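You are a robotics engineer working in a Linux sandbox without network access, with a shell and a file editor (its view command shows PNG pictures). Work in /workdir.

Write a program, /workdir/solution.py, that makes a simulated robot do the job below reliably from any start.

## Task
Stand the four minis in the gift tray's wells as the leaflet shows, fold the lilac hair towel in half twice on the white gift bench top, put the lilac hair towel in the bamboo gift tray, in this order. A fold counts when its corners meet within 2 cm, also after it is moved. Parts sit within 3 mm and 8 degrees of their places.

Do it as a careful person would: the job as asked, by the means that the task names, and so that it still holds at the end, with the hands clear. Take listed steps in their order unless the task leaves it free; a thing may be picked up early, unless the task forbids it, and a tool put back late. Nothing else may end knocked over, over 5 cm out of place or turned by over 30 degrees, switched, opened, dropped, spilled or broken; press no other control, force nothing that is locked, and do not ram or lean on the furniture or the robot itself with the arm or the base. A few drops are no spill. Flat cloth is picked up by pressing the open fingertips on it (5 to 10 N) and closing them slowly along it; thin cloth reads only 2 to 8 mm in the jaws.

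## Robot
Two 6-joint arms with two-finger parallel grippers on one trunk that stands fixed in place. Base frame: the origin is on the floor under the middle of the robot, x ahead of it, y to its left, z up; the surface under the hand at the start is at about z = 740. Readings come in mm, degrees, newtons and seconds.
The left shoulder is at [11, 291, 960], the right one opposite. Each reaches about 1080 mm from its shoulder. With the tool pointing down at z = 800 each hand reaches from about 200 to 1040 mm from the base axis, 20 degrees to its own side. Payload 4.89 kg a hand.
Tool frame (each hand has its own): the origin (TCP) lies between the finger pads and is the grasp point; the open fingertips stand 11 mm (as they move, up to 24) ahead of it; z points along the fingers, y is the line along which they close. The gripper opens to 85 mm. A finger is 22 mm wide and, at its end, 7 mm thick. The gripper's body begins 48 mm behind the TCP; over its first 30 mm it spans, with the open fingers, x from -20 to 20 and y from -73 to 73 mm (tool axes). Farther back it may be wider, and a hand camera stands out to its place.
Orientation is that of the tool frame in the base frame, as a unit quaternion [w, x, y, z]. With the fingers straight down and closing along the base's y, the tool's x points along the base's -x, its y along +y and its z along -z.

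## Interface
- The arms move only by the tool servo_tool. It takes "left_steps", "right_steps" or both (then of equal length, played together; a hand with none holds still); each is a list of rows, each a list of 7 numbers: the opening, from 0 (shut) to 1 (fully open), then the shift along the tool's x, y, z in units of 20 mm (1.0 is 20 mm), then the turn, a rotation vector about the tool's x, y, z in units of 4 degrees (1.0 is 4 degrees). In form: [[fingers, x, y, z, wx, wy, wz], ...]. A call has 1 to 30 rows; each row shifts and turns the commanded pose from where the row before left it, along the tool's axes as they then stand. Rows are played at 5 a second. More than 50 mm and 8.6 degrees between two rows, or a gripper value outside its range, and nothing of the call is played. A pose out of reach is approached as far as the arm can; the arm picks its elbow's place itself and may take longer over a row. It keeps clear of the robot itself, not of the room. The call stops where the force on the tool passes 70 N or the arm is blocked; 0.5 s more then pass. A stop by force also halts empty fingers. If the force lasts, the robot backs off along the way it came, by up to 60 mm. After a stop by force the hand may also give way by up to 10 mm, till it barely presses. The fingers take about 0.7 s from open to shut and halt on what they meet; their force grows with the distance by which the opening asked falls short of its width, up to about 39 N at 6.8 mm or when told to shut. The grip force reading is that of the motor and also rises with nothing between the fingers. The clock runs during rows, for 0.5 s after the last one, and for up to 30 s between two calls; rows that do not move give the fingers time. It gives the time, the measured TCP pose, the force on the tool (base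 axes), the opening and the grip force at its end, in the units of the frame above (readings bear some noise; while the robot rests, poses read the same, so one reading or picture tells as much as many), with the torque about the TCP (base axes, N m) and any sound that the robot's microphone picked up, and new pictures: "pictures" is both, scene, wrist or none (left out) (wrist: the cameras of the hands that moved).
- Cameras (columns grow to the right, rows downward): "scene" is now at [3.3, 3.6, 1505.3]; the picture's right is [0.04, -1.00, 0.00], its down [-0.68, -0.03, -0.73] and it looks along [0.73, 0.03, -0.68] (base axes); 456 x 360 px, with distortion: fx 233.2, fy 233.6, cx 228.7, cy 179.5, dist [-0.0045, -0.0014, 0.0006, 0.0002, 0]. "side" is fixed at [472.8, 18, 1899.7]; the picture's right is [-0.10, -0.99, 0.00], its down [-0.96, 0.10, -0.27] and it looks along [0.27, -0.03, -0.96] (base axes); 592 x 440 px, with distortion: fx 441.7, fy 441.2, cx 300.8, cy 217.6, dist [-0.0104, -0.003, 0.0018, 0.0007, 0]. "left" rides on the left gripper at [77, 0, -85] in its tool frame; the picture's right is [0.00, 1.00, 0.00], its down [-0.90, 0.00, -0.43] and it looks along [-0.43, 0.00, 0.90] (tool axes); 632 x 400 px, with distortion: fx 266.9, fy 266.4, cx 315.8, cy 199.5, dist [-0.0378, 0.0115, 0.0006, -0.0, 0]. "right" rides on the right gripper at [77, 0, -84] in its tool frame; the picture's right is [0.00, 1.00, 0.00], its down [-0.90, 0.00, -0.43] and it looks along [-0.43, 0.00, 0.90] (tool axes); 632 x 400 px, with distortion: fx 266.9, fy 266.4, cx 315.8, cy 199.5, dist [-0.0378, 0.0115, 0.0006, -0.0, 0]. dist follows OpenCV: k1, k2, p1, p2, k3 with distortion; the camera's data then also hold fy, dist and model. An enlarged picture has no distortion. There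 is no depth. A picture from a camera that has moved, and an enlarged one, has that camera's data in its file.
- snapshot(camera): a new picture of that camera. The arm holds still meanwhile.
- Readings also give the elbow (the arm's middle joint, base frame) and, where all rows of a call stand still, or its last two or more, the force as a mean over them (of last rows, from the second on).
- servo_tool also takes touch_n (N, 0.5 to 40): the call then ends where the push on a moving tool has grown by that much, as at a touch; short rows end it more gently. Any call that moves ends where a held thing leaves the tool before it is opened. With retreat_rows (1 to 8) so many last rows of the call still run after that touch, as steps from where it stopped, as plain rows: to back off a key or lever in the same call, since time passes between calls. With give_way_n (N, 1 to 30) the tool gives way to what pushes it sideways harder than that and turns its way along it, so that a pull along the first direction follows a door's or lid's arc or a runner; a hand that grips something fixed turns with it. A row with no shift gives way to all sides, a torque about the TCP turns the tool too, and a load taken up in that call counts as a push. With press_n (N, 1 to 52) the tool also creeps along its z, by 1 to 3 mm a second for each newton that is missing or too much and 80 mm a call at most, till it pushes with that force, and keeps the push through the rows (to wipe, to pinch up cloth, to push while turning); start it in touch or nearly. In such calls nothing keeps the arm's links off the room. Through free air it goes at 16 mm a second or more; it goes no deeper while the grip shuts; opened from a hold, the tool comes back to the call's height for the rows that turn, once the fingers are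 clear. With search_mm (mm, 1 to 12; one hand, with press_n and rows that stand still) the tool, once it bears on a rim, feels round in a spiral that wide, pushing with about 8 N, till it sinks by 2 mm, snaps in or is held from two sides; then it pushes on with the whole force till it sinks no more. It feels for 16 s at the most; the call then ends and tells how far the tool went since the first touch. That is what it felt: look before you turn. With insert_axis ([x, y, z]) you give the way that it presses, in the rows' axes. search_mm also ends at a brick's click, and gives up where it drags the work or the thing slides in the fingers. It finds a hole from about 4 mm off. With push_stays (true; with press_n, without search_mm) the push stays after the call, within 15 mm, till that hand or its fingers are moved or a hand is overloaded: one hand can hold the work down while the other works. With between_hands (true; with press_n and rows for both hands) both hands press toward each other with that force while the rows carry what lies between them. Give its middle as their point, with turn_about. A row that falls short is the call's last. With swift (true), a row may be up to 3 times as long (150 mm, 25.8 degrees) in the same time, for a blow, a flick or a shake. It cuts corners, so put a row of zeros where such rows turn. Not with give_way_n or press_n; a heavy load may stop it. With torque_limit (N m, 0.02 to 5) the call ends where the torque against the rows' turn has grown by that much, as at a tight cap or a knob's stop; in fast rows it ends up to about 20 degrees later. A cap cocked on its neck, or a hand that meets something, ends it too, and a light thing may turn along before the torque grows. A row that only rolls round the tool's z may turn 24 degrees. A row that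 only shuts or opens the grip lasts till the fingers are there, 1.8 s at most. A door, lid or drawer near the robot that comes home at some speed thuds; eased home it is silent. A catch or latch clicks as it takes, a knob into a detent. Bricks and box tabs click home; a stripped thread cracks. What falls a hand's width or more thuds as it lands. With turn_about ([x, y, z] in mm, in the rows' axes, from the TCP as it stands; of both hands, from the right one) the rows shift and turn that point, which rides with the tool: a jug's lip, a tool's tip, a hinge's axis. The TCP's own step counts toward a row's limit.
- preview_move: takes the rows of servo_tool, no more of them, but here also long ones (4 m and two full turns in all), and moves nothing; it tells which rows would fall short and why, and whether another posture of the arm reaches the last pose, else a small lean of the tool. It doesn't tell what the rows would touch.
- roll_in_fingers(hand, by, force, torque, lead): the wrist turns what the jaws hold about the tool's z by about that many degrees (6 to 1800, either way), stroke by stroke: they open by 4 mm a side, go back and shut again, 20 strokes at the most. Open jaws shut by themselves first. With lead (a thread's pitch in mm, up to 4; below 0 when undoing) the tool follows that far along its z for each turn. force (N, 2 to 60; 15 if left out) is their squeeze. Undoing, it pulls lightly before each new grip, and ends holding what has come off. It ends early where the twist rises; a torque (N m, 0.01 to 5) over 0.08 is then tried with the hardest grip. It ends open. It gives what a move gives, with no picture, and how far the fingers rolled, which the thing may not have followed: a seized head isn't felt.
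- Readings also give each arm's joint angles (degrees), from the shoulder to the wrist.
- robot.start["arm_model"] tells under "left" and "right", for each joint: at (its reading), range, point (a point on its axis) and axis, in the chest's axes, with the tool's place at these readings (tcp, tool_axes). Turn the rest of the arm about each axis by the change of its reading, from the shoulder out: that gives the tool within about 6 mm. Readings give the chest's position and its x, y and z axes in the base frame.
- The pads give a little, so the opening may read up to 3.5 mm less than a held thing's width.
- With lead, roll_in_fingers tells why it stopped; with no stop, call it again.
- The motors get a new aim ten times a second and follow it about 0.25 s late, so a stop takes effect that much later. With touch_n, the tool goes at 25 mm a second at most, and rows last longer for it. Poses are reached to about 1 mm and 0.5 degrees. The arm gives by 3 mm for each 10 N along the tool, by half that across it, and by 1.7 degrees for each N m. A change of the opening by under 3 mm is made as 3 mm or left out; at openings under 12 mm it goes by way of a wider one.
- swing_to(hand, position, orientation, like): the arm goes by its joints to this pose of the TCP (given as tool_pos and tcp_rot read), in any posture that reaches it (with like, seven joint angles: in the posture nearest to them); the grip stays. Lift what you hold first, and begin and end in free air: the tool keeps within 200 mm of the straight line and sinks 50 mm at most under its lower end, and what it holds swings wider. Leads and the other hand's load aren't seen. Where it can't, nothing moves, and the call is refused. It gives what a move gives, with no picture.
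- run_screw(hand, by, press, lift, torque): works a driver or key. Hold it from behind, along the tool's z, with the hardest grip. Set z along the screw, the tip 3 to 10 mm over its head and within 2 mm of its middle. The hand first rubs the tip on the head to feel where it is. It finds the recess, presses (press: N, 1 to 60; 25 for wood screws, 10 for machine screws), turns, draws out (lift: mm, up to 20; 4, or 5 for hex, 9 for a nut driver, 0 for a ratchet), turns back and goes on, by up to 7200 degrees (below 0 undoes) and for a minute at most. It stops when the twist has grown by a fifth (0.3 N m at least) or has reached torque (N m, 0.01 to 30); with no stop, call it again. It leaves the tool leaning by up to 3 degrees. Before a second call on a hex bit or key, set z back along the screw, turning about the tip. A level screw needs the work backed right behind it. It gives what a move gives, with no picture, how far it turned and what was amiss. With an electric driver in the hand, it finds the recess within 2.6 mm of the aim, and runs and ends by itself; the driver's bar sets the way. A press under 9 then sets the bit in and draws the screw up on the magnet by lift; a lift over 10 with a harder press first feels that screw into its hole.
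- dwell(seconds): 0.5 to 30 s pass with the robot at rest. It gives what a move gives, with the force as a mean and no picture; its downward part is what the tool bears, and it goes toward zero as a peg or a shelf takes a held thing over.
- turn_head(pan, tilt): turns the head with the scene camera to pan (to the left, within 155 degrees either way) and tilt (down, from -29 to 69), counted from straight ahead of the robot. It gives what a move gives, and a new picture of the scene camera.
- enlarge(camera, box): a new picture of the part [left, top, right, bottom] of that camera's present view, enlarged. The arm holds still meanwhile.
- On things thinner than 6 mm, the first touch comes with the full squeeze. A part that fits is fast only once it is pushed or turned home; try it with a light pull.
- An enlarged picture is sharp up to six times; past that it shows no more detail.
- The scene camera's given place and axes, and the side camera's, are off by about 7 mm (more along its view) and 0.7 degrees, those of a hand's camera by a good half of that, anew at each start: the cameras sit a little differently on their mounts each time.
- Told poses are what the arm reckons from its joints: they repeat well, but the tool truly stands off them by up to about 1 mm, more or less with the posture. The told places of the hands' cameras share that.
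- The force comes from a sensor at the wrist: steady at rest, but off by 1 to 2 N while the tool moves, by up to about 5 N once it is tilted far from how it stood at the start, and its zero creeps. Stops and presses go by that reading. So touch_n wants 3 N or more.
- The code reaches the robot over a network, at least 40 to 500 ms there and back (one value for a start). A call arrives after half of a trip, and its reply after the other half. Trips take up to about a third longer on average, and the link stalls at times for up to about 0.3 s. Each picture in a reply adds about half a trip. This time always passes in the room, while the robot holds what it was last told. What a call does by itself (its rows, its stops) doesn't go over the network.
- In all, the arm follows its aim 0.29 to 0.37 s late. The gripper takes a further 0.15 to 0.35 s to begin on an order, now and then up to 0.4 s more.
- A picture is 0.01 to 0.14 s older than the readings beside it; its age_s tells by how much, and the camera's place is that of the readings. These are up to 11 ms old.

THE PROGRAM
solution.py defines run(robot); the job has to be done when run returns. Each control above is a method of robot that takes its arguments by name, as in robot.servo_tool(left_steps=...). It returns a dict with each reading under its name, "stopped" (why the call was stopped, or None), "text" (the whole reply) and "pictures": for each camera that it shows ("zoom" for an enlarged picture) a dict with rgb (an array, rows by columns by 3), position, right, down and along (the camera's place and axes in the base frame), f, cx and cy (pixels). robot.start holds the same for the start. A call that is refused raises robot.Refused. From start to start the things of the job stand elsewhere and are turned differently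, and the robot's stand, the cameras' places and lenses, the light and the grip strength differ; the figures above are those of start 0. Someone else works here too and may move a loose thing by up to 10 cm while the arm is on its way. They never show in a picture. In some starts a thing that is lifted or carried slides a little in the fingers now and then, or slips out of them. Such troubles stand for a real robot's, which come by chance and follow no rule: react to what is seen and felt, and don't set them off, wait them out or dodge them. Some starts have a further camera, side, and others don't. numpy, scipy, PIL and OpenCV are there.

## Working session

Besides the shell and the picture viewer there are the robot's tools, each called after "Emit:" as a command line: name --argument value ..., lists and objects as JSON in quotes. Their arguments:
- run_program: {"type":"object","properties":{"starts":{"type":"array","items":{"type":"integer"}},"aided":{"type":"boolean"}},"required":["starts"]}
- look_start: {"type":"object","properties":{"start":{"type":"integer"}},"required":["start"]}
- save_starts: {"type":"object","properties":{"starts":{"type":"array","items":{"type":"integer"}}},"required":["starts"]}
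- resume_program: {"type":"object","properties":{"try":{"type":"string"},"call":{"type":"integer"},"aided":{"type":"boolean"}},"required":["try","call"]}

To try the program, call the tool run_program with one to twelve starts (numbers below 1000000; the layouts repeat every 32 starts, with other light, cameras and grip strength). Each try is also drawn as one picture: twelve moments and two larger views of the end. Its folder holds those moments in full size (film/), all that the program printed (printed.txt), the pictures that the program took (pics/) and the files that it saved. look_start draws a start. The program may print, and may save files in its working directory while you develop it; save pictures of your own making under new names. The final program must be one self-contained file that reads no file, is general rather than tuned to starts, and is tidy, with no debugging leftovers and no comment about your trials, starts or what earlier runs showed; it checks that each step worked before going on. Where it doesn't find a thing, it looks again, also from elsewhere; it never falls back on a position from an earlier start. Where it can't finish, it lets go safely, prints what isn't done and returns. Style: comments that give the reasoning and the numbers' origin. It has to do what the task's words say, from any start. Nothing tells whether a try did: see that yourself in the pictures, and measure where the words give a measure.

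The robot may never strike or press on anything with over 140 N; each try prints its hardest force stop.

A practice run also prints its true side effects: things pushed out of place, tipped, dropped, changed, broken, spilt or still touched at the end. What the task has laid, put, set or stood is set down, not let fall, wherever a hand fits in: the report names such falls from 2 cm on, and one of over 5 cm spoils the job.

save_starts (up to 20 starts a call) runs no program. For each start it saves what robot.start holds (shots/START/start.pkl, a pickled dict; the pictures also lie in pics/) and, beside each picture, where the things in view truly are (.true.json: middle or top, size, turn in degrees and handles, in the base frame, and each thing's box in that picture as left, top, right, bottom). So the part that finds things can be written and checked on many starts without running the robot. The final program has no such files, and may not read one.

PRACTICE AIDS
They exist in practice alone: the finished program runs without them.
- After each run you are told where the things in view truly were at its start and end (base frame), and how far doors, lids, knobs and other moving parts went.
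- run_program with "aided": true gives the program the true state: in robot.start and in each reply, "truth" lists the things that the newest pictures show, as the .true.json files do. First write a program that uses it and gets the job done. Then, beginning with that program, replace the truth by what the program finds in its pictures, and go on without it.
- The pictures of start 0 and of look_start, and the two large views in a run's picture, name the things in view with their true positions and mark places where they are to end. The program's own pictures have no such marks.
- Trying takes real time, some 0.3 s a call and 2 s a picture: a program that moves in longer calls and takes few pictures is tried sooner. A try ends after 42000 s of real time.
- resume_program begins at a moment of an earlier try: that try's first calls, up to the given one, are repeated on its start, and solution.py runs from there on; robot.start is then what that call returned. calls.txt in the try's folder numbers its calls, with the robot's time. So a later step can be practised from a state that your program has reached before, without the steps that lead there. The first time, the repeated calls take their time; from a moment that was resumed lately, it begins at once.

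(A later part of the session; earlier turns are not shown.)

View /workdir/scratch/m.png

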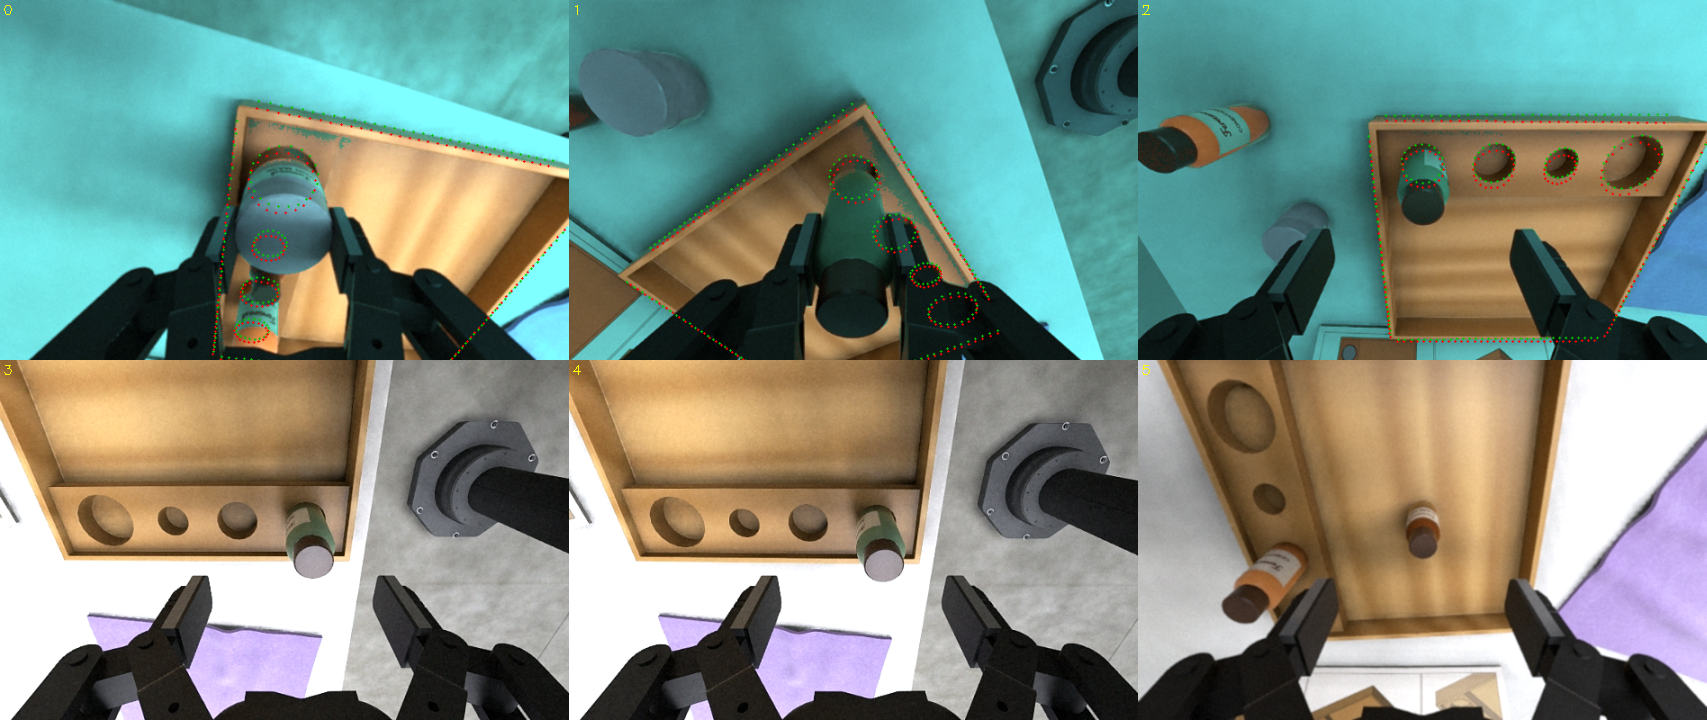

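```bash
cd /workdir && ls -la . src dev tools scratch && wc -l src/*.py dev/*.py && cat src/a_geometry.py src/b_arms.py
```

```text
.:
total 100
drwxr-xr-x 10 agent agent  4096 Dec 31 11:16 .
drwxr-xr-x 22 root  root   4096 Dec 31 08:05 ..
drwxr-xr-x  2 agent agent  4096 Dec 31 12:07 dev
drwxr-xr-x  2 agent agent  4096 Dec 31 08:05 pics
drwxr-xr-x 76 agent agent  4096 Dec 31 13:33 runs
drwxr-xr-x  2 agent agent  4096 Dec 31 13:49 scratch
drwxr-xr-x 22 agent agent  4096 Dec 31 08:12 shots
-rw-r--r--  1 agent agent 60613 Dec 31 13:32 solution.py
drwxr-xr-x  2 agent agent  4096 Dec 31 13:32 src
drwxr-xr-x  3 agent agent  4096 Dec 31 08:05 start0
drwxr-xr-x  2 agent agent  4096 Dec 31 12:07 tools

dev:
total 80
drwxr-xr-x  2 agent agent 4096 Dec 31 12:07 .
drwxr-xr-x 10 agent agent 4096 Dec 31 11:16 ..
-rw-r--r--  1 agent agent 5955 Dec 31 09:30 base.py
-rw-r--r--  1 agent agent 1216 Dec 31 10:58 c1.py
-rw-r--r--  1 agent agent  949 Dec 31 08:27 e1.py
-rw-r--r--  1 agent agent 2229 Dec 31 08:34 e2.py
-rw-r--r--  1 agent agent 3651 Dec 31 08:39 e3.py
-rw-r--r--  1 agent agent 4579 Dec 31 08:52 e4.py
-rw-r--r--  1 agent agent 1006 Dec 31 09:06 e5.py
-rw-r--r--  1 agent agent 5536 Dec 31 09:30 e6.py
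-rw-r--r--  1 agent agent 5921 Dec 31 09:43 e7.py
-rw-r--r--  1 agent agent 6778 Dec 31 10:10 e8.py
-rw-r--r--  1 agent agent 4421 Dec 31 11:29 vis0.py
-rw-r--r--  1 agent agent 1261 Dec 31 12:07 z_debug.py

scratch:
total 2744
drwxr-xr-x  2 agent agent    4096 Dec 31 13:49 .
drwxr-xr-x 10 agent agent    4096 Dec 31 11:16 ..
-rw-r--r--  1 agent agent    2789 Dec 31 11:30 cal.pkl
-rw-r--r--  1 agent agent  480496 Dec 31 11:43 cols.pkl
-rw-r--r--  1 agent agent     798 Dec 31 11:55 common.py
-rw-r--r--  1 agent agent    1948 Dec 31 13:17 load.py
-rw-r--r--  1 agent agent 1650139 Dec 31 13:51 m.png
-rw-r--r--  1 agent agent  615093 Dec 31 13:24 m2.png
-rw-r--r--  1 agent agent     541 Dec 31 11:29 t1.py
-rw-r--r--  1 agent agent    4392 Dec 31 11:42 t2.py
-rw-r--r--  1 agent agent    1430 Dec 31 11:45 t3.py
-rw-r--r--  1 agent agent    1288 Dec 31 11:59 t4.py
-rw-r--r--  1 agent agent    1348 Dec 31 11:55 t5.py
-rw-r--r--  1 agent agent    1275 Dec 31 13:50 t6.py
-rw-r--r--  1 agent agent    1814 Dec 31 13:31 t7.py
-rw-r--r--  1 agent agent    1798 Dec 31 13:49 t8.py

src:
total 80
drwxr-xr-x  2 agent agent  4096 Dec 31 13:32 .
drwxr-xr-x 10 agent agent  4096 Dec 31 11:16 ..
-rw-r--r--  1 agent agent  1690 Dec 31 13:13 a_geometry.py
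-rw-r--r--  1 agent agent  8562 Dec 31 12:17 b_arms.py
-rw-r--r--  1 agent agent 10333 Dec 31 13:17 c_camera.py
-rw-r--r--  1 agent agent 11528 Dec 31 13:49 d_tray.py
-rw-r--r--  1 agent agent 11044 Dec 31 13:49 e_minis_seen.py
-rw-r--r--  1 agent agent 16068 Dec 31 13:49 f_minis.py
-rw-r--r--  1 agent agent   974 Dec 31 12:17 y_run.py

tools:
total 16
drwxr-xr-x  2 agent agent 4096 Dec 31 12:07 .
drwxr-xr-x 10 agent agent 4096 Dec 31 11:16 ..
-rw-r--r--  1 agent agent  717 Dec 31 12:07 build.py
-rw-r--r--  1 agent agent  838 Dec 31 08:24 montage.py
    64 src/a_geometry.py
   185 src/b_arms.py
   212 src/c_camera.py
   234 src/d_tray.py
   206 src/e_minis_seen.py
   286 src/f_minis.py
    31 src/y_run.py
   102 dev/base.py
    21 dev/c1.py
    17 dev/e1.py
    36 dev/e2.py
    58 dev/e3.py
    73 dev/e4.py
    17 dev/e5.py
    86 dev/e6.py
   104 dev/e7.py
   115 dev/e8.py
    68 dev/vis0.py
    28 dev/z_debug.py
  1943 total
"""Packs the gift set: four minis into the tray's wells, then the towel, folded twice, into the tray.

Lengths are millimetres and angles degrees, in the base frame unless a comment says otherwise.
"""
from collections import namedtuple
from functools import cached_property, partial

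import cv2
import numpy as np
from scipy.spatial.transform import Rotation

# ---------------------------------------------------------------------------------------------
# Geometry
# ---------------------------------------------------------------------------------------------

X, Y, UP = np.eye(3)
LEVEL = X + Y                      # multiplying by it drops the height
BENCH_Z = 740.0                    # the work surface, from the robot's description


class Trouble(Exception):
    """A step did not turn out as planned; the text says what was seen or felt."""


def unit(v):
    return v / np.maximum(np.linalg.norm(v, axis=-1, keepdims=True), 1e-9)


def heading(v):
    return np.degrees(np.arctan2(v[1], v[0]))


def wrap(angle, period=360.0):
    return (angle + period / 2) % period - period / 2


def cos(angle):
    return np.cos(np.radians(angle))


def sin(angle):
    return np.sin(np.radians(angle))


def toward(angle):
    """Level unit vector(s) with that heading."""
    return np.stack([cos(angle), sin(angle), 0.0 * np.asarray(angle)], axis=-1)


def rotation(vector):
    return Rotation.from_rotvec(np.radians(vector)).as_matrix()


def spin(angle):
    return rotation(UP * angle)


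def at_height(point, z):
    return np.array([point[0], point[1], z], float)


def apart(a, b):
    """Level distance between two points."""
    return float(np.hypot(a[0] - b[0], a[1] - b[1]))


# ---------------------------------------------------------------------------------------------
# Arms
# ---------------------------------------------------------------------------------------------

HANDS = ("left", "right")
SIDE = {"left": 1, "right": -1}
OPEN = 85.0
FINGERS_DOWN = np.diag([-1.0, 1.0, -1.0])

# From the robot's arm model: where each arm turns, its sideways and wrist offsets, and the tool's length.
SHOULDER = {hand: np.array([60.0, 420.0 * SIDE[hand], 960.0]) for hand in HANDS}
ARM_OFFSET, WRIST_OFFSET, TOOL_LENGTH = 134.0, 100.0, 242.0
STRETCH_LIMIT = 800.0              # the two long links make 817; this leaves the elbow a little bent
ROLL_LIMIT = 165.0                 # the last joint ends at 175

# Rest places that leave the head camera a free view of the bench.
REST = {"left": np.array([480.0, 560.0, 980.0]), "right": np.array([440.0, -620.0, 1000.0])}

# A tool pose with the opening to ask for; None keeps what is there.
Aim = namedtuple("Aim", "point axes opening", defaults=(None, None))


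def pointing(yaw, lean=0.0, lean_heading=0.0):
    """Tool axes: fingers down, turned by `yaw`, then swung by `lean` to point toward `lean_heading`."""
    return rotation(toward(lean_heading - 90) * lean) @ spin(yaw) @ FINGERS_DOWN


def tip_ahead(opening):
    """How far the fingertips stand ahead of the TCP: 24 shut, 22 half open, 11 open."""
    return 24 - 13 * (opening / OPEN) ** 2.5


def tips_at(point, axes, opening=None):
    """The aim that brings the tips of the shut fingers to the point."""
    return Aim(point - tip_ahead(0) * axes[:, 2], axes, opening)


def arm_heading(hand, point, axes):
    wrist = point - TOOL_LENGTH * axes[:, 2] - SHOULDER[hand]
    return heading(wrist) + SIDE[hand] * np.degrees(np.arcsin(min(1, ARM_OFFSET / np.hypot(*wrist[:2]))))


def lean_and_yaw(hand, point, axes):
    """The tool's lean (a level rotation vector) and its yaw, counted within the wrist's own range.

    Moves interpolate these three numbers, so they never turn through the wrist's end stop.
    """
    hinge = np.cross(-UP, axes[:, 2])
    lean = unit(hinge) * np.degrees(np.arctan2(np.linalg.norm(hinge), -axes[2, 2]))
    yaw = heading((rotation(-lean) @ axes @ FINGERS_DOWN)[:, 0])
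    ahead = arm_heading(hand, point, axes)
    return at_height(lean, ahead + wrap(yaw - ahead))


def stretch(hand, point, axes):
    """The distance that the arm's two long links have to span for this tool pose."""
    ahead = toward(arm_heading(hand, point, axes))
    link = unit(np.cross(axes[:, 2], np.cross(UP, ahead)))
    end = point - TOOL_LENGTH * axes[:, 2] - WRIST_OFFSET * link - SHOULDER[hand]
    return np.hypot(end @ ahead, end[2])


def reachable(hand, point, axes):
    roll = lean_and_yaw(hand, point, axes)[2] - arm_heading(hand, point, axes)
    return stretch(hand, point, axes) < STRETCH_LIMIT and abs(roll) < ROLL_LIMIT


def within_reach(hand, point, axes):
    """These tool axes, leaned away from the shoulder as far as it takes to reach the point."""
    hinge = toward(heading(point - SHOULDER[hand]) - 90)
    for lean in range(60):
        leaned = rotation(hinge * lean) @ axes
        if stretch(hand, point, leaned) < STRETCH_LIMIT - 10:
            break
    return leaned


def finger_sections(opening):
    """A finger from its tip back, as (z, half width in x, inner y, outer y) in tool axes.

    The ends are from the robot's description, the steps between from the hand camera's picture.
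    """
    tip, gap = tip_ahead(opening), opening / 2
    return np.array([[tip, 11, gap, gap + 8], [tip - 12, 12, gap, gap + 15], [tip - 38, 13, gap, gap + 19],
                     [tip - 50, 20, gap, gap + 34], [-48, 20, gap, 52 + gap / 2], [-78, 20, 0, 73]])


class Arms:
    """Moves the hands along straight lines between aims and keeps the newest readings."""

    def __init__(self, robot):
        self.robot = robot
        self.readings = dict(robot.start)
        self.opening = {hand: min(OPEN, self.width(hand)) for hand in HANDS}

    def call(self, control, **arguments):
        try:
            reply = getattr(self.robot, control)(**arguments)
        except self.robot.Refused as refusal:
            raise Trouble(f"{control} was refused: {refusal}") from refusal
        self.readings.update(reply)
        return reply

    def point(self, hand):
        return np.array(self.readings[hand + "_tool_pos"], float)

    def axes(self, hand):
        return Rotation.from_quat(np.roll(self.readings[hand + "_tcp_rot"], -1)).as_matrix()

    def width(self, hand):
        return self.readings[hand + "_width"]

    def move(self, ways, step=45.0, turn=8.0, **options):
        """Takes each hand through its list of aims, all in step, by `step` and `turn` a row at most.

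        Returns whether a touch (`touch_n`) ended the move; any other stop raises Trouble.
        """
        paths = {hand: [Aim(self.point(hand), self.axes(hand), self.opening[hand])] for hand in ways}
        for aims in zip(*ways.values()):
            legs = {}
            for hand, aim in zip(ways, aims):
                last = paths[hand][-1]
                axes = last.axes if aim.axes is None else aim.axes
                begin = np.r_[last.point, lean_and_yaw(hand, last.point, last.axes)]
                change = np.r_[aim.point, lean_and_yaw(hand, aim.point, axes)] - begin
                legs[hand] = begin, change, last.opening if aim.opening is None else aim.opening
            count = 1 + int(max(max(np.linalg.norm(change[:3]) / step, np.linalg.norm(change[3:]) / turn)
                                for _, change, _ in legs.values()))
            for hand, (begin, change, opening) in legs.items():
                for pose in begin + change * np.linspace(0, 1, count + 1)[1:, None]:
                    axes = rotation(pose[3:] * LEVEL) @ pointing(pose[5])
                    paths[hand].append(Aim(pose[:3], axes, opening))
        for first in range(1, len(next(iter(paths.values()))), 30):     # a call takes 30 rows
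            if self.play({hand: path[first:first + 30] for hand, path in paths.items()}, options):
                return True
        return False

    def play(self, paths, options):
        steps = {}
        for hand, path in paths.items():
            point, axes = self.point(hand), self.axes(hand)
            rows = steps[hand + "_steps"] = []
            for aim in path:
                turned = np.degrees(Rotation.from_matrix(axes.T @ aim.axes).as_rotvec())
                rows.append(np.r_[aim.opening / OPEN, (aim.point - point) @ axes / 20, turned / 4].tolist())
                point, axes = aim.point, aim.axes
            self.opening[hand] = path[-1].opening
        stopped = self.call("servo_tool", **steps, **options)["stopped"]
        if stopped and "touch_n" in options and "left the tool" not in stopped:
            return True
        if stopped:
            raise Trouble(stopped)
        for hand, path in paths.items():
            # A row out of reach ends the call without a stop, so the pose itself is checked.
            if np.linalg.norm(self.point(hand) - path[-1].point) > (20 if "press_n" in options else 8):
                debug(self.readings["text"])
                raise Trouble(f"the {hand} hand fell short of {np.round(path[-1].point)}")
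        return False

    def grip(self, hands, openings, **options):
        """Plays these openings, one a row, with the hands standing still."""
        rows = [[opening / OPEN, 0, 0, 0, 0, 0, 0] for opening in openings]
        self.opening.update({hand: openings[-1] for hand in hands})
        self.call("servo_tool", **{hand + "_steps": rows for hand in hands}, **options)

    def settle(self, hand, point, axes):
        """One move lands within about a millimetre; repeating it takes out most of the rest."""
        for _ in range(4):
            self.move({hand: [Aim(point, axes)]}, step=15)
            debug("settle", np.round(self.point(hand) - point, 2))
            if apart(self.point(hand), point) < 0.4:
                break

    def rise(self, hand, z):
        """Straight up to that height, leaning where the arm's reach calls for it."""
        if self.point(hand)[2] < z - 2:
            points = np.linspace(self.point(hand), at_height(self.point(hand), z), 4)[1:]
            self.move({hand: [Aim(p, within_reach(hand, p, self.axes(hand))) for p in points]})

    def rest(self, *hands):
        for hand in hands:
            self.rise(hand, BENCH_Z + 150)
        self.move({hand: [Aim(REST[hand], pointing(0))] for hand in hands})
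```

```bash
cd /workdir && cat src/c_camera.py src/d_tray.py
```

```text
# ---------------------------------------------------------------------------------------------
# Pictures
# ---------------------------------------------------------------------------------------------

class View:
    """A picture and the geometry of its camera.

    `mount` corrects the told camera pose: a shift and a rotation vector in the camera's axes.
    `tone` is the picture divided by the bench's colour, which takes out light and colour cast.
    `hidden` marks what the camera's own gripper covers.
    """

    def __init__(self, picture, mount, white=None):
        rgb = picture["rgb"].astype(np.float32)
        self.white = self.find_white(rgb) if white is None else white
        self.tone = rgb / self.white
        self.size = np.array(rgb.shape[1::-1])
        self.hidden = np.zeros(rgb.shape[:2], np.float32)
        self.mount = mount
        self.told_eye = np.array(picture["position"], float)
        self.told_axes = Rotation.from_matrix(
            np.column_stack([picture[axis] for axis in ("right", "down", "along")])).as_matrix()
        self.focal = np.array([picture["f"], picture.get("fy", picture["f"])])
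        self.centre = np.array([picture["cx"], picture["cy"]])
        self.distortion = np.array(picture.get("dist", np.zeros(5)), float)

    @staticmethod
    def find_white(rgb):
        """The bench is the brightest large, nearly colourless thing in sight."""
        pixels = rgb[::3, ::3].reshape(-1, 3) + 1
        pixels = pixels[(np.abs(np.log(pixels[:, ::2] / pixels[:, 1:2])) < 0.25).all(axis=1)]
        return np.median(pixels[pixels[:, 1] >= np.percentile(pixels[:, 1], 70)], axis=0)

    @property
    def eye(self):
        return self.told_eye + self.told_axes @ self.mount[:3]

    @cached_property
    def edge_directions(self):
        """Each pixel's edge normal with its angle doubled, so that it is all one which side is the brighter.

        The length is near 1 on any clear edge and near 0 in the camera's grain.
        """
        logs = cv2.GaussianBlur(np.log(self.tone + 0.05), (0, 0), 1.0)
        down, right = np.gradient(logs, axis=(0, 1))
        normals = doubled(right, down).sum(axis=2)
        return np.float32(normals / (np.linalg.norm(normals, axis=2, keepdims=True) + 0.04 ** 2))

    def project(self, points, mount=None):
        mount = self.mount if mount is None else mount
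        local = ((points - self.told_eye) @ self.told_axes - mount[:3]) @ rotation(mount[3:])
        depth = np.maximum(local[..., 2], 1.0)
        x, y = local[..., 0] / depth, local[..., 1] / depth
        r2 = np.minimum(x * x + y * y, 3.0)     # the lens polynomial holds only inside the picture
        k1, k2, p1, p2, k3 = self.distortion
        gain = 1 + r2 * (k1 + r2 * (k2 + r2 * k3))
        return self.centre + self.focal * np.stack(
            [x * gain + 2 * p1 * x * y + p2 * (r2 + 2 * x * x),
             y * gain + 2 * p2 * x * y + p1 * (r2 + 2 * y * y)], axis=-1)

    def on_plane(self, pixels, z):
        """Where the rays through these pixels meet the level plane at height z."""
        ideal = cv2.undistortPoints(((pixels - self.centre) / self.focal).reshape(-1, 1, 2),
                                    np.eye(3), self.distortion).reshape(-1, 2)
        rays = np.c_[ideal, np.ones(len(ideal))] @ (self.told_axes @ rotation(self.mount[3:])).T
        return self.eye + rays * ((z - self.eye[2]) / np.minimum(rays[:, 2:], -1e-6))

    def scale(self, point):
        """Pixels to the millimetre at that point."""
        return self.focal[0] / max((point - self.eye) @ self.told_axes[:, 2], 1.0)

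    def shows(self, pixels):
        inside = ((pixels > 1) & (pixels < self.size - 2)).all(axis=-1)
        return inside & (sample(self.hidden, pixels) == 0)

    def hide(self, points):
        """Marks the convex body with these corners as standing in the way."""
        corners = np.clip(self.project(points), -2e4, 2e4).astype(np.int32)
        cv2.fillConvexPoly(self.hidden, cv2.convexHull(corners), 1.0)


def sample(image, pixels):
    """The image at fractional pixels (any shape ending in 2); zero outside of it."""
    flat = pixels.reshape(-1, 2).astype(np.float32)
    count = len(flat)
    grid = np.vstack([flat, np.zeros((512 - count % 512, 2), np.float32)]).reshape(-1, 512, 2)
    values = cv2.remap(image, grid, None, cv2.INTER_LINEAR)     # OpenCV wants a map with short sides
    return values.reshape(-1, *image.shape[2:])[:count].reshape(pixels.shape[:-1] + image.shape[2:])


def doubled(x, y):
    return np.stack([x * x - y * y, 2 * x * y], axis=-1)


def ramp(value, zero, one):
    return np.clip((value - zero) / (one - zero), 0, 1)


def tints(tone):
    """Brightness, and the logarithms of red and of blue over green, which shade barely changes."""
    logs = np.log(tone + 0.05)
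    return tone.max(axis=-1), logs[..., 0] - logs[..., 1], logs[..., 2] - logs[..., 1]


def is_wood(tone):
    _, red, blue = tints(tone)
    return ramp(red - blue, 0.2, 0.55) * ramp(blue, -0.05, -0.25)


# A model's outline in one view: `pixels(x)` gives its points for the parameters x, `normals` point
# outward, and `inside` tells the inner side by its colour (None: any step in colour will do).
# An `optional` outline may be covered, so it helps a fit but does not count in its support.
Outline = namedtuple("Outline", "view pixels normals inside optional", defaults=(False,))


def find_edges(outline, pixels, reach):
    """The strongest step along each normal within `reach` pixels, and whether it can be used."""
    offsets = np.arange(-reach - 1.5, reach + 1.6, 0.5)
    lines = pixels[:, None] + outline.normals[:, None] * offsets[:, None]
    tones = sample(outline.view.tone, lines)
    if outline.inside is None:
        steps = np.linalg.norm(tones[:, :-4] - tones[:, 4:], axis=2) / 0.05
    else:
        share = outline.inside(tones)
        steps = (share[:, :-4] - share[:, 4:]) / 0.3
    peak = np.argmax(steps, axis=1)
    inner = np.clip(peak, 1, steps.shape[1] - 2)
    before, top, after = (steps[np.arange(len(peak)), inner + i] for i in (-1, 0, 1))
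    shift = offsets[inner + 2] + 0.25 * (before - after) / np.minimum(before - 2 * top + after, -1e-6)
    visible = outline.view.shows(lines).all(axis=1)
    found = visible & (peak == inner) & (top > 1)
    return pixels + outline.normals * np.where(found, shift, 0)[:, None], found, visible


def fit(outlines, start, spread, reaches):
    """Moves a model's parameters until its outlines lie on edges in the pictures.

    `outlines(x, reach)` lists them, `spread` is how far each parameter may be expected from
    `start`, and `reaches` are the shrinking search ranges in pixels. Returns the parameters and
    the share of the visible outline that ends within half of the last range from an edge.
    """
    start, stiffness = np.array(start, float), np.array(spread, float) ** -2
    x = start.copy()
    for reach in reaches:
        matches = [(o, *find_edges(o, o.pixels(x), reach)) for o in outlines(x, reach)]

        def misses(params):
            return np.concatenate([((o.pixels(params) - edges) * o.normals).sum(axis=1)[found]
                                   for o, edges, found, _ in matches])

        miss = misses(x)
        slopes = np.stack([(misses(x + 1e-3 * e) - miss) / 1e-3 for e in np.eye(len(x))], axis=1)
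        for scale in np.geomspace(reach, max(reach / 8, 0.3), 6):
            weights = 1 / (1 + (miss / scale) ** 2)     # Cauchy weights let stray edges go
            x = x - np.linalg.solve(slopes.T @ (slopes * weights[:, None]) + np.diag(stiffness),
                                    slopes.T @ (weights * miss) + stiffness * (x - start))
            miss = misses(x)
    counted = np.concatenate([np.full(found.sum(), not o.optional) for o, _, found, _ in matches])
    in_sight = sum(int(visible.sum()) for o, _, _, visible in matches if not o.optional)
    return x, float((np.abs(miss[counted]) < reaches[-1] / 2).sum()) / max(in_sight, 20)


class Eyes:
    """Takes pictures with the head camera ("scene") and the hand cameras."""

    def __init__(self, arms):
        self.arms = arms
        self.mounts = {camera: np.zeros(6) for camera in ("scene", *HANDS)}
        self.newest = {}

    def view(self, camera, picture):
        white = self.newest[camera].white if camera in self.newest else None
        view = View(picture, self.mounts[camera], white)
        if camera in HANDS:
            point, axes = self.arms.point(camera), self.arms.axes(camera)
            sections = finger_sections(self.arms.width(camera)) + [2, 2, -2, 2]     # a margin all round
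            for side in (-1, 1):
                for pair in zip(sections, sections[1:]):
                    corners = [(x, side * y, z) for z, half, *ys in pair for x in (-half, half) for y in ys]
                    view.hide(point + np.array(corners) @ axes.T)
        return view

    def look(self, camera):
        picture = self.arms.call("snapshot", camera=camera)["pictures"][camera]
        self.newest[camera] = self.view(camera, picture)
        return self.newest[camera]

    def look_down(self, point, yaw):
        """The right hand camera's view with the open hand at that point."""
        self.arms.move({"right": [Aim(point, within_reach("right", point, pointing(yaw)), OPEN)]})
        return self.look("right")

    def close_up(self, camera, points):
        """A new, enlarged picture that holds these points; the camera stands as at its last look."""
        whole = self.newest[camera]
        pixels = whole.project(points)
        low, high = pixels.min(axis=0), pixels.max(axis=0)
        half = whole.size * np.clip(((high - low) / whole.size).max(), 1 / 6, 1) / 2    # sharp up to six times
        middle = np.clip((low + high) / 2, half, whole.size - half)
        box = [int(round(edge)) for edge in (*(middle - half), *(middle + half))]
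        return self.view(camera, self.arms.call("enlarge", camera=camera, box=box)["pictures"]["zoom"])


def box_around(centre, half):
    return centre + np.array([(x, y, z) for x in (-1, 1) for y in (-1, 1) for z in (-1, 1)]) * half


def level_grid(xs, ys, z):
    """Points at height z, with x along the first index and y along the second."""
    return np.stack(np.meshgrid(xs, ys, [z], indexing="ij"), axis=-1)[:, :, 0].astype(float)


# ---------------------------------------------------------------------------------------------
# Finding the tray and the bench's edge
# ---------------------------------------------------------------------------------------------

class Tray:
    """The tray's pose. In its own axes the row of wells runs along y on the +x side.

    The sizes are measured in hand camera pictures; heights count from the bench.
    """

    HALF, INNER, RIM, FLOOR, BLOCK = 135.0, 129.3, 32.0, 6.0, 24.0
    WELL_X = 98.2
    WELLS = ((93.2, 17.7), (32.1, 17.7), (-26.0, 13.7), (-88.1, 24.7))      # y and radius
    BAY_X, BAY_HALF = -31.5, (96.5, 128.0)                                  # the towel's compartment

    def __init__(self, x, y, yaw):
        self.pose = np.array([x, y, yaw])
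        self.centre, self.yaw, self.axes = np.array([x, y, BENCH_Z]), yaw, spin(yaw)

    def world(self, points):
        return np.asarray(points) @ self.axes.T + self.centre

    def local(self, points):
        return (points - self.centre) @ self.axes

    def well(self, index):
        """The middle of that well's floor."""
        return self.world([self.WELL_X, self.WELLS[index][0], self.FLOOR])

    def corners(self, margin=0.0):
        return self.world(box_around(UP * self.RIM / 2, [self.HALF + margin, self.HALF + margin, self.RIM / 2]))

    def at_well(self, points):
        """Whether these points are over a well, or too near to one for a mini to stand beside it."""
        x, y, _ = self.local(points).T
        return np.any([np.hypot(x - self.WELL_X, y - middle) < radius + 8 for middle, radius in self.WELLS], axis=0)

    def ground(self, points):
        """These points, set down on the bench or on the part of the tray that is under them."""
        local = self.local(points)
        on_block = (local[:, 0] > self.BAY_X + self.BAY_HALF[0]) & ~self.at_well(points)
        heights = (np.abs(local[:, :2]).max(axis=1) < self.HALF) * np.where(on_block, self.BLOCK, self.FLOOR)
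        return points * LEVEL + UP * (BENCH_Z + heights[:, None])

    def silhouette(self, eye):
        """Points and directions, in tray axes, of the outline seen from the eye."""
        out, ahead = (np.repeat(toward(np.arange(0, 360, 90.0) + turn), 32, axis=0) for turn in (0, 90))
        along = np.tile(np.linspace(-0.93, 0.93, 32), 4)[:, None]
        heights = np.where(out @ self.local(eye) > self.HALF, 0, self.RIM)[:, None]
        return self.HALF * (out + along * ahead) + UP * heights, ahead

    def well_rims(self, margin=0.0):
        """Points and directions, in tray axes, round the wells' mouths."""
        angles = np.arange(0, 360, 9.0)
        points = [toward(angles) * (radius + margin) + [self.WELL_X, y, self.BLOCK] for y, radius in self.WELLS]
        return np.vstack(points), np.tile(toward(angles + 90), (len(points), 1))


class Bench:
    """The bench's near edge, as a frame: x counts inward from the edge and y runs along it."""

    def __init__(self, x, yaw):
        self.origin, self.yaw, self.axes = X * x, yaw, spin(yaw)

    def world(self, points):
        return np.asarray(points) @ self.axes.T + self.origin

    def local(self, points):
        return (points - self.origin) @ self.axes


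def outward(view, points, directions):
    """Picture normals of a curve that runs anticlockwise as seen from above."""
    along = view.project(points + directions) - view.project(points - directions)
    return unit(along[:, ::-1] * [-1, 1])


def tray_outlines(view, x, reach, mount_of=lambda x: None):
    """The tray's outlines for the pose x[:3].

    Wide searches go by the wood's colour, which has no look-alikes. Narrow ones add the wells and
    take the step in red minus blue, which neither blur nor a shadow on the bench displaces.
    """
    tray = Tray(*x[:3])
    curves = [(*tray.silhouette(view.eye), is_wood if reach > 3 else lambda tone: tone @ [4, 0, -4])]
    if reach <= 3:
        curves.append((*tray.well_rims(), None))
    for points, directions, inside in curves:
        yield Outline(view, lambda p, points=points: view.project(Tray(*p[:3]).world(points), mount_of(p)),
                      outward(view, tray.world(points), directions @ tray.axes.T), inside, inside is None)


def fit_tray(view, tray, reaches):
    pose, support = fit(partial(tray_outlines, view), tray.pose, [20, 20, 10], reaches)
    return Tray(*pose), support


def spot_tray(view):
    """The wooden square of the tray's size with the least wood around it; its yaw is known only modulo 90."""
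    cell, middle = 4.0, np.array([850.0, -100.0, BENCH_Z + Tray.RIM / 2])
    steps = np.arange(-720, 720, cell)
    side = int(2 * Tray.HALF / cell) | 1
    best, found = 0.25 * side ** 2, None
    for yaw in range(0, 90, 3):
        points = level_grid(steps, steps, 0) @ spin(yaw).T + middle
        pixels = view.project(points)
        wood = (2 * is_wood(sample(view.tone, pixels)) - 1) * view.shows(pixels)
        inside, wider = (cv2.boxFilter(wood, -1, (n, n), normalize=False) for n in (side, side + 10))
        score = 2 * inside - wider
        if score.max() > best:
            best, found = score.max(), Tray(*points.reshape(-1, 3)[score.argmax(), :2], yaw)
    return found


def find_tray(view, known=None):
    """The tray in a sharp picture; None if it is not seen.

    Empty wells are darker than the wood round them, which tells their side. Later, when they are
    filled, the side is the one that agrees with the `known` pose.
    """
    def darkness_of_wells(tray):
        rims = [view.project(tray.world(tray.well_rims(margin)[0])) for margin in (-4, 5)]
        inner, outer = (sample(view.tone, rim)[..., 0] + 0.05 for rim in rims)
        return (np.log(outer / inner) * view.shows(rims[0]) * view.shows(rims[1])).sum()

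    rough = spot_tray(view)
    if rough is None:
        return None
    square, support = fit_tray(view, rough, (20, 10, 6))
    turns = [Tray(*square.pose[:2], wrap(square.yaw + quarter)) for quarter in (0, 90, 180, 270)]
    tray = max(turns, key=darkness_of_wells if known is None else lambda tray: cos(tray.yaw - known.yaw))
    return fit_tray(view, tray, (3, 2))[0] if support > 0.6 else None


def spot_bench(view, tray):
    """The bench's near edge in a view from above it: the first long straight step on this side of the tray."""
    depths, cell = np.arange(350.0, tray.centre[0] - 100, 2.0), 2.0
    widths = view.eye[1] + np.arange(-300, 300, 6.0)
    yaws = np.arange(-10, 10.1, 0.5)
    strength = []
    for yaw in yaws:
        points = level_grid(depths, widths, BENCH_Z)
        points[..., 0] -= np.tan(np.radians(yaw)) * (points[..., 1] - view.eye[1])
        pixels = view.project(points)
        light, red, blue = tints(sample(view.tone, pixels))
        plain = view.shows(pixels) & (np.hypot(red, blue) < 0.2)
        drop = np.clip(np.log((light[2:] + 0.05) / (light[:-2] + 0.05)), -0.15, 0.15) * plain[2:] * plain[:-2]
        strength.append(drop.sum(axis=1) / 0.15)
    strength = np.array(strength)
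    profile = strength.max(axis=0)
    if profile.max() < 15:      # 15 samples make 9 cm of clear edge
        return None
    last = np.flatnonzero(profile > max(15, 0.5 * profile.max()))[-1]
    index = max(last - 10, 0) + profile[max(last - 10, 0):last + 1].argmax()
    yaw = yaws[strength[:, index].argmax()]
    return Bench(depths[index] + cell + np.tan(np.radians(yaw)) * view.eye[1], yaw)


def calibrate(hand_views, head_views, tray, bench):
    """Fits the tray, the bench's edge and the mounts of both cameras to all the views at once.

    Views with the wrist at different turns separate the hand camera's place from the tray's.
    The head camera then has to agree with them. The mounts are corrected in place.
    """
    cameras = [(view, slice(5, 11)) for view in hand_views] + [(view, slice(11, 17)) for view in head_views]
    line = level_grid([0], np.arange(-500, 560, 8.0), BENCH_Z)[0]

    def outlines(x, reach):
        for view, part in cameras:
            yield from tray_outlines(view, x, reach, lambda p, part=part: p[part])
            # From in front, the lower edge of the top looks much like the upper one.
            if reach <= 6 or view.eye[0] > x[3]:
                yield Outline(view, lambda p, v=view, part=part: v.project(Bench(*p[3:5]).world(line), p[part]),
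                              outward(view, bench.world(line), -Y), None)

    # The mounts' spreads are the errors that the robot's description gives.
    spread = [30, 30, 10] + [20, 2] + [3, 3, 4, 0.3, 0.3, 0.3] + [5, 5, 9, 0.5, 0.5, 0.5]
    start = np.r_[tray.pose, bench.origin[0], bench.yaw, np.zeros(12)]
    x, support = fit(outlines, start, spread, (30, 14, 6, 3, 2))
    hand_views[0].mount[:], head_views[0].mount[:] = x[5:11], x[11:17]
    debug("calibrated", np.round(x, 2), support)
    return Tray(*x[:3]), Bench(*x[3:5])


class Site:
    """Keeps track of the tray and the bench's edge."""

    def __init__(self, arms, eyes):
        self.arms, self.eyes = arms, eyes
        self.tray = self.bench = None

    def survey(self):
        """Finds both and calibrates the cameras on them."""
        self.arms.rest(*HANDS)
        head_view = self.overview()
        # The three views are shifted as well as turned; turns alone would not show the camera's roll.
        views = [self.eyes.look_down(self.tray.centre + [x, y, 170], yaw)
                 for x, y, yaw in ((-60, -70, -100), (30, 0, 0), (-60, 70, 100))]
        bench = spot_bench(views[2], self.tray) or spot_bench(views[0], self.tray)
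        if bench is None:
            raise Trouble("the bench's edge is not in sight")
        # The towel will be folded to the tray's left, so the edge is measured there too.
        fold_place = bench.world([0, bench.local(self.tray.centre)[1] + 400, BENCH_Z])
        edge_views = [self.eyes.look_down(fold_place + UP * 150, 100)]
        self.arms.rest("right")
        edge_views.append(self.eyes.close_up("scene", box_around(fold_place, [100, 300, 0])))
        self.tray, self.bench = calibrate(views + edge_views[:1], [head_view, edge_views[1]], self.tray, bench)
        if min(fit_tray(view, self.tray, (3,))[1] for view in (*views, head_view)) < 0.6:
            raise Trouble("the views of the tray do not agree")

    def overview(self):
        """A sharp head camera view of the tray and its surroundings; turns the head if the tray is not in sight."""
        for pan in (None, 0, -35, 35):
            if pan is not None:
                self.arms.call("turn_head", pan=pan, tilt=42)
            rough = spot_tray(self.eyes.look("scene"))
            if rough is not None:
                view = self.eyes.close_up("scene", box_around(rough.centre + [0, -110, 40], [200, 270, 50]))
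                tray = find_tray(view, self.tray)
                if tray is not None:
                    self.tray = tray
                    return view
        raise Trouble("the tray is not in sight")

    def track_tray(self, view):
        """Follows the tray in a new view. Returns whether it is in sight near the place where it was."""
        tray, support = fit_tray(view, self.tray, (20, 10, 6))
        if support > 0.6:
            # The narrow search is the more exact for starting from the old pose, if the tray has stayed there.
            self.tray, _ = fit_tray(view, self.tray if apart(tray.centre, self.tray.centre) < 2 else tray, (3, 3, 2))
        debug("tray", np.round(tray.pose, 1), np.round(self.tray.pose, 1), round(support, 2))
        return support > 0.6
```

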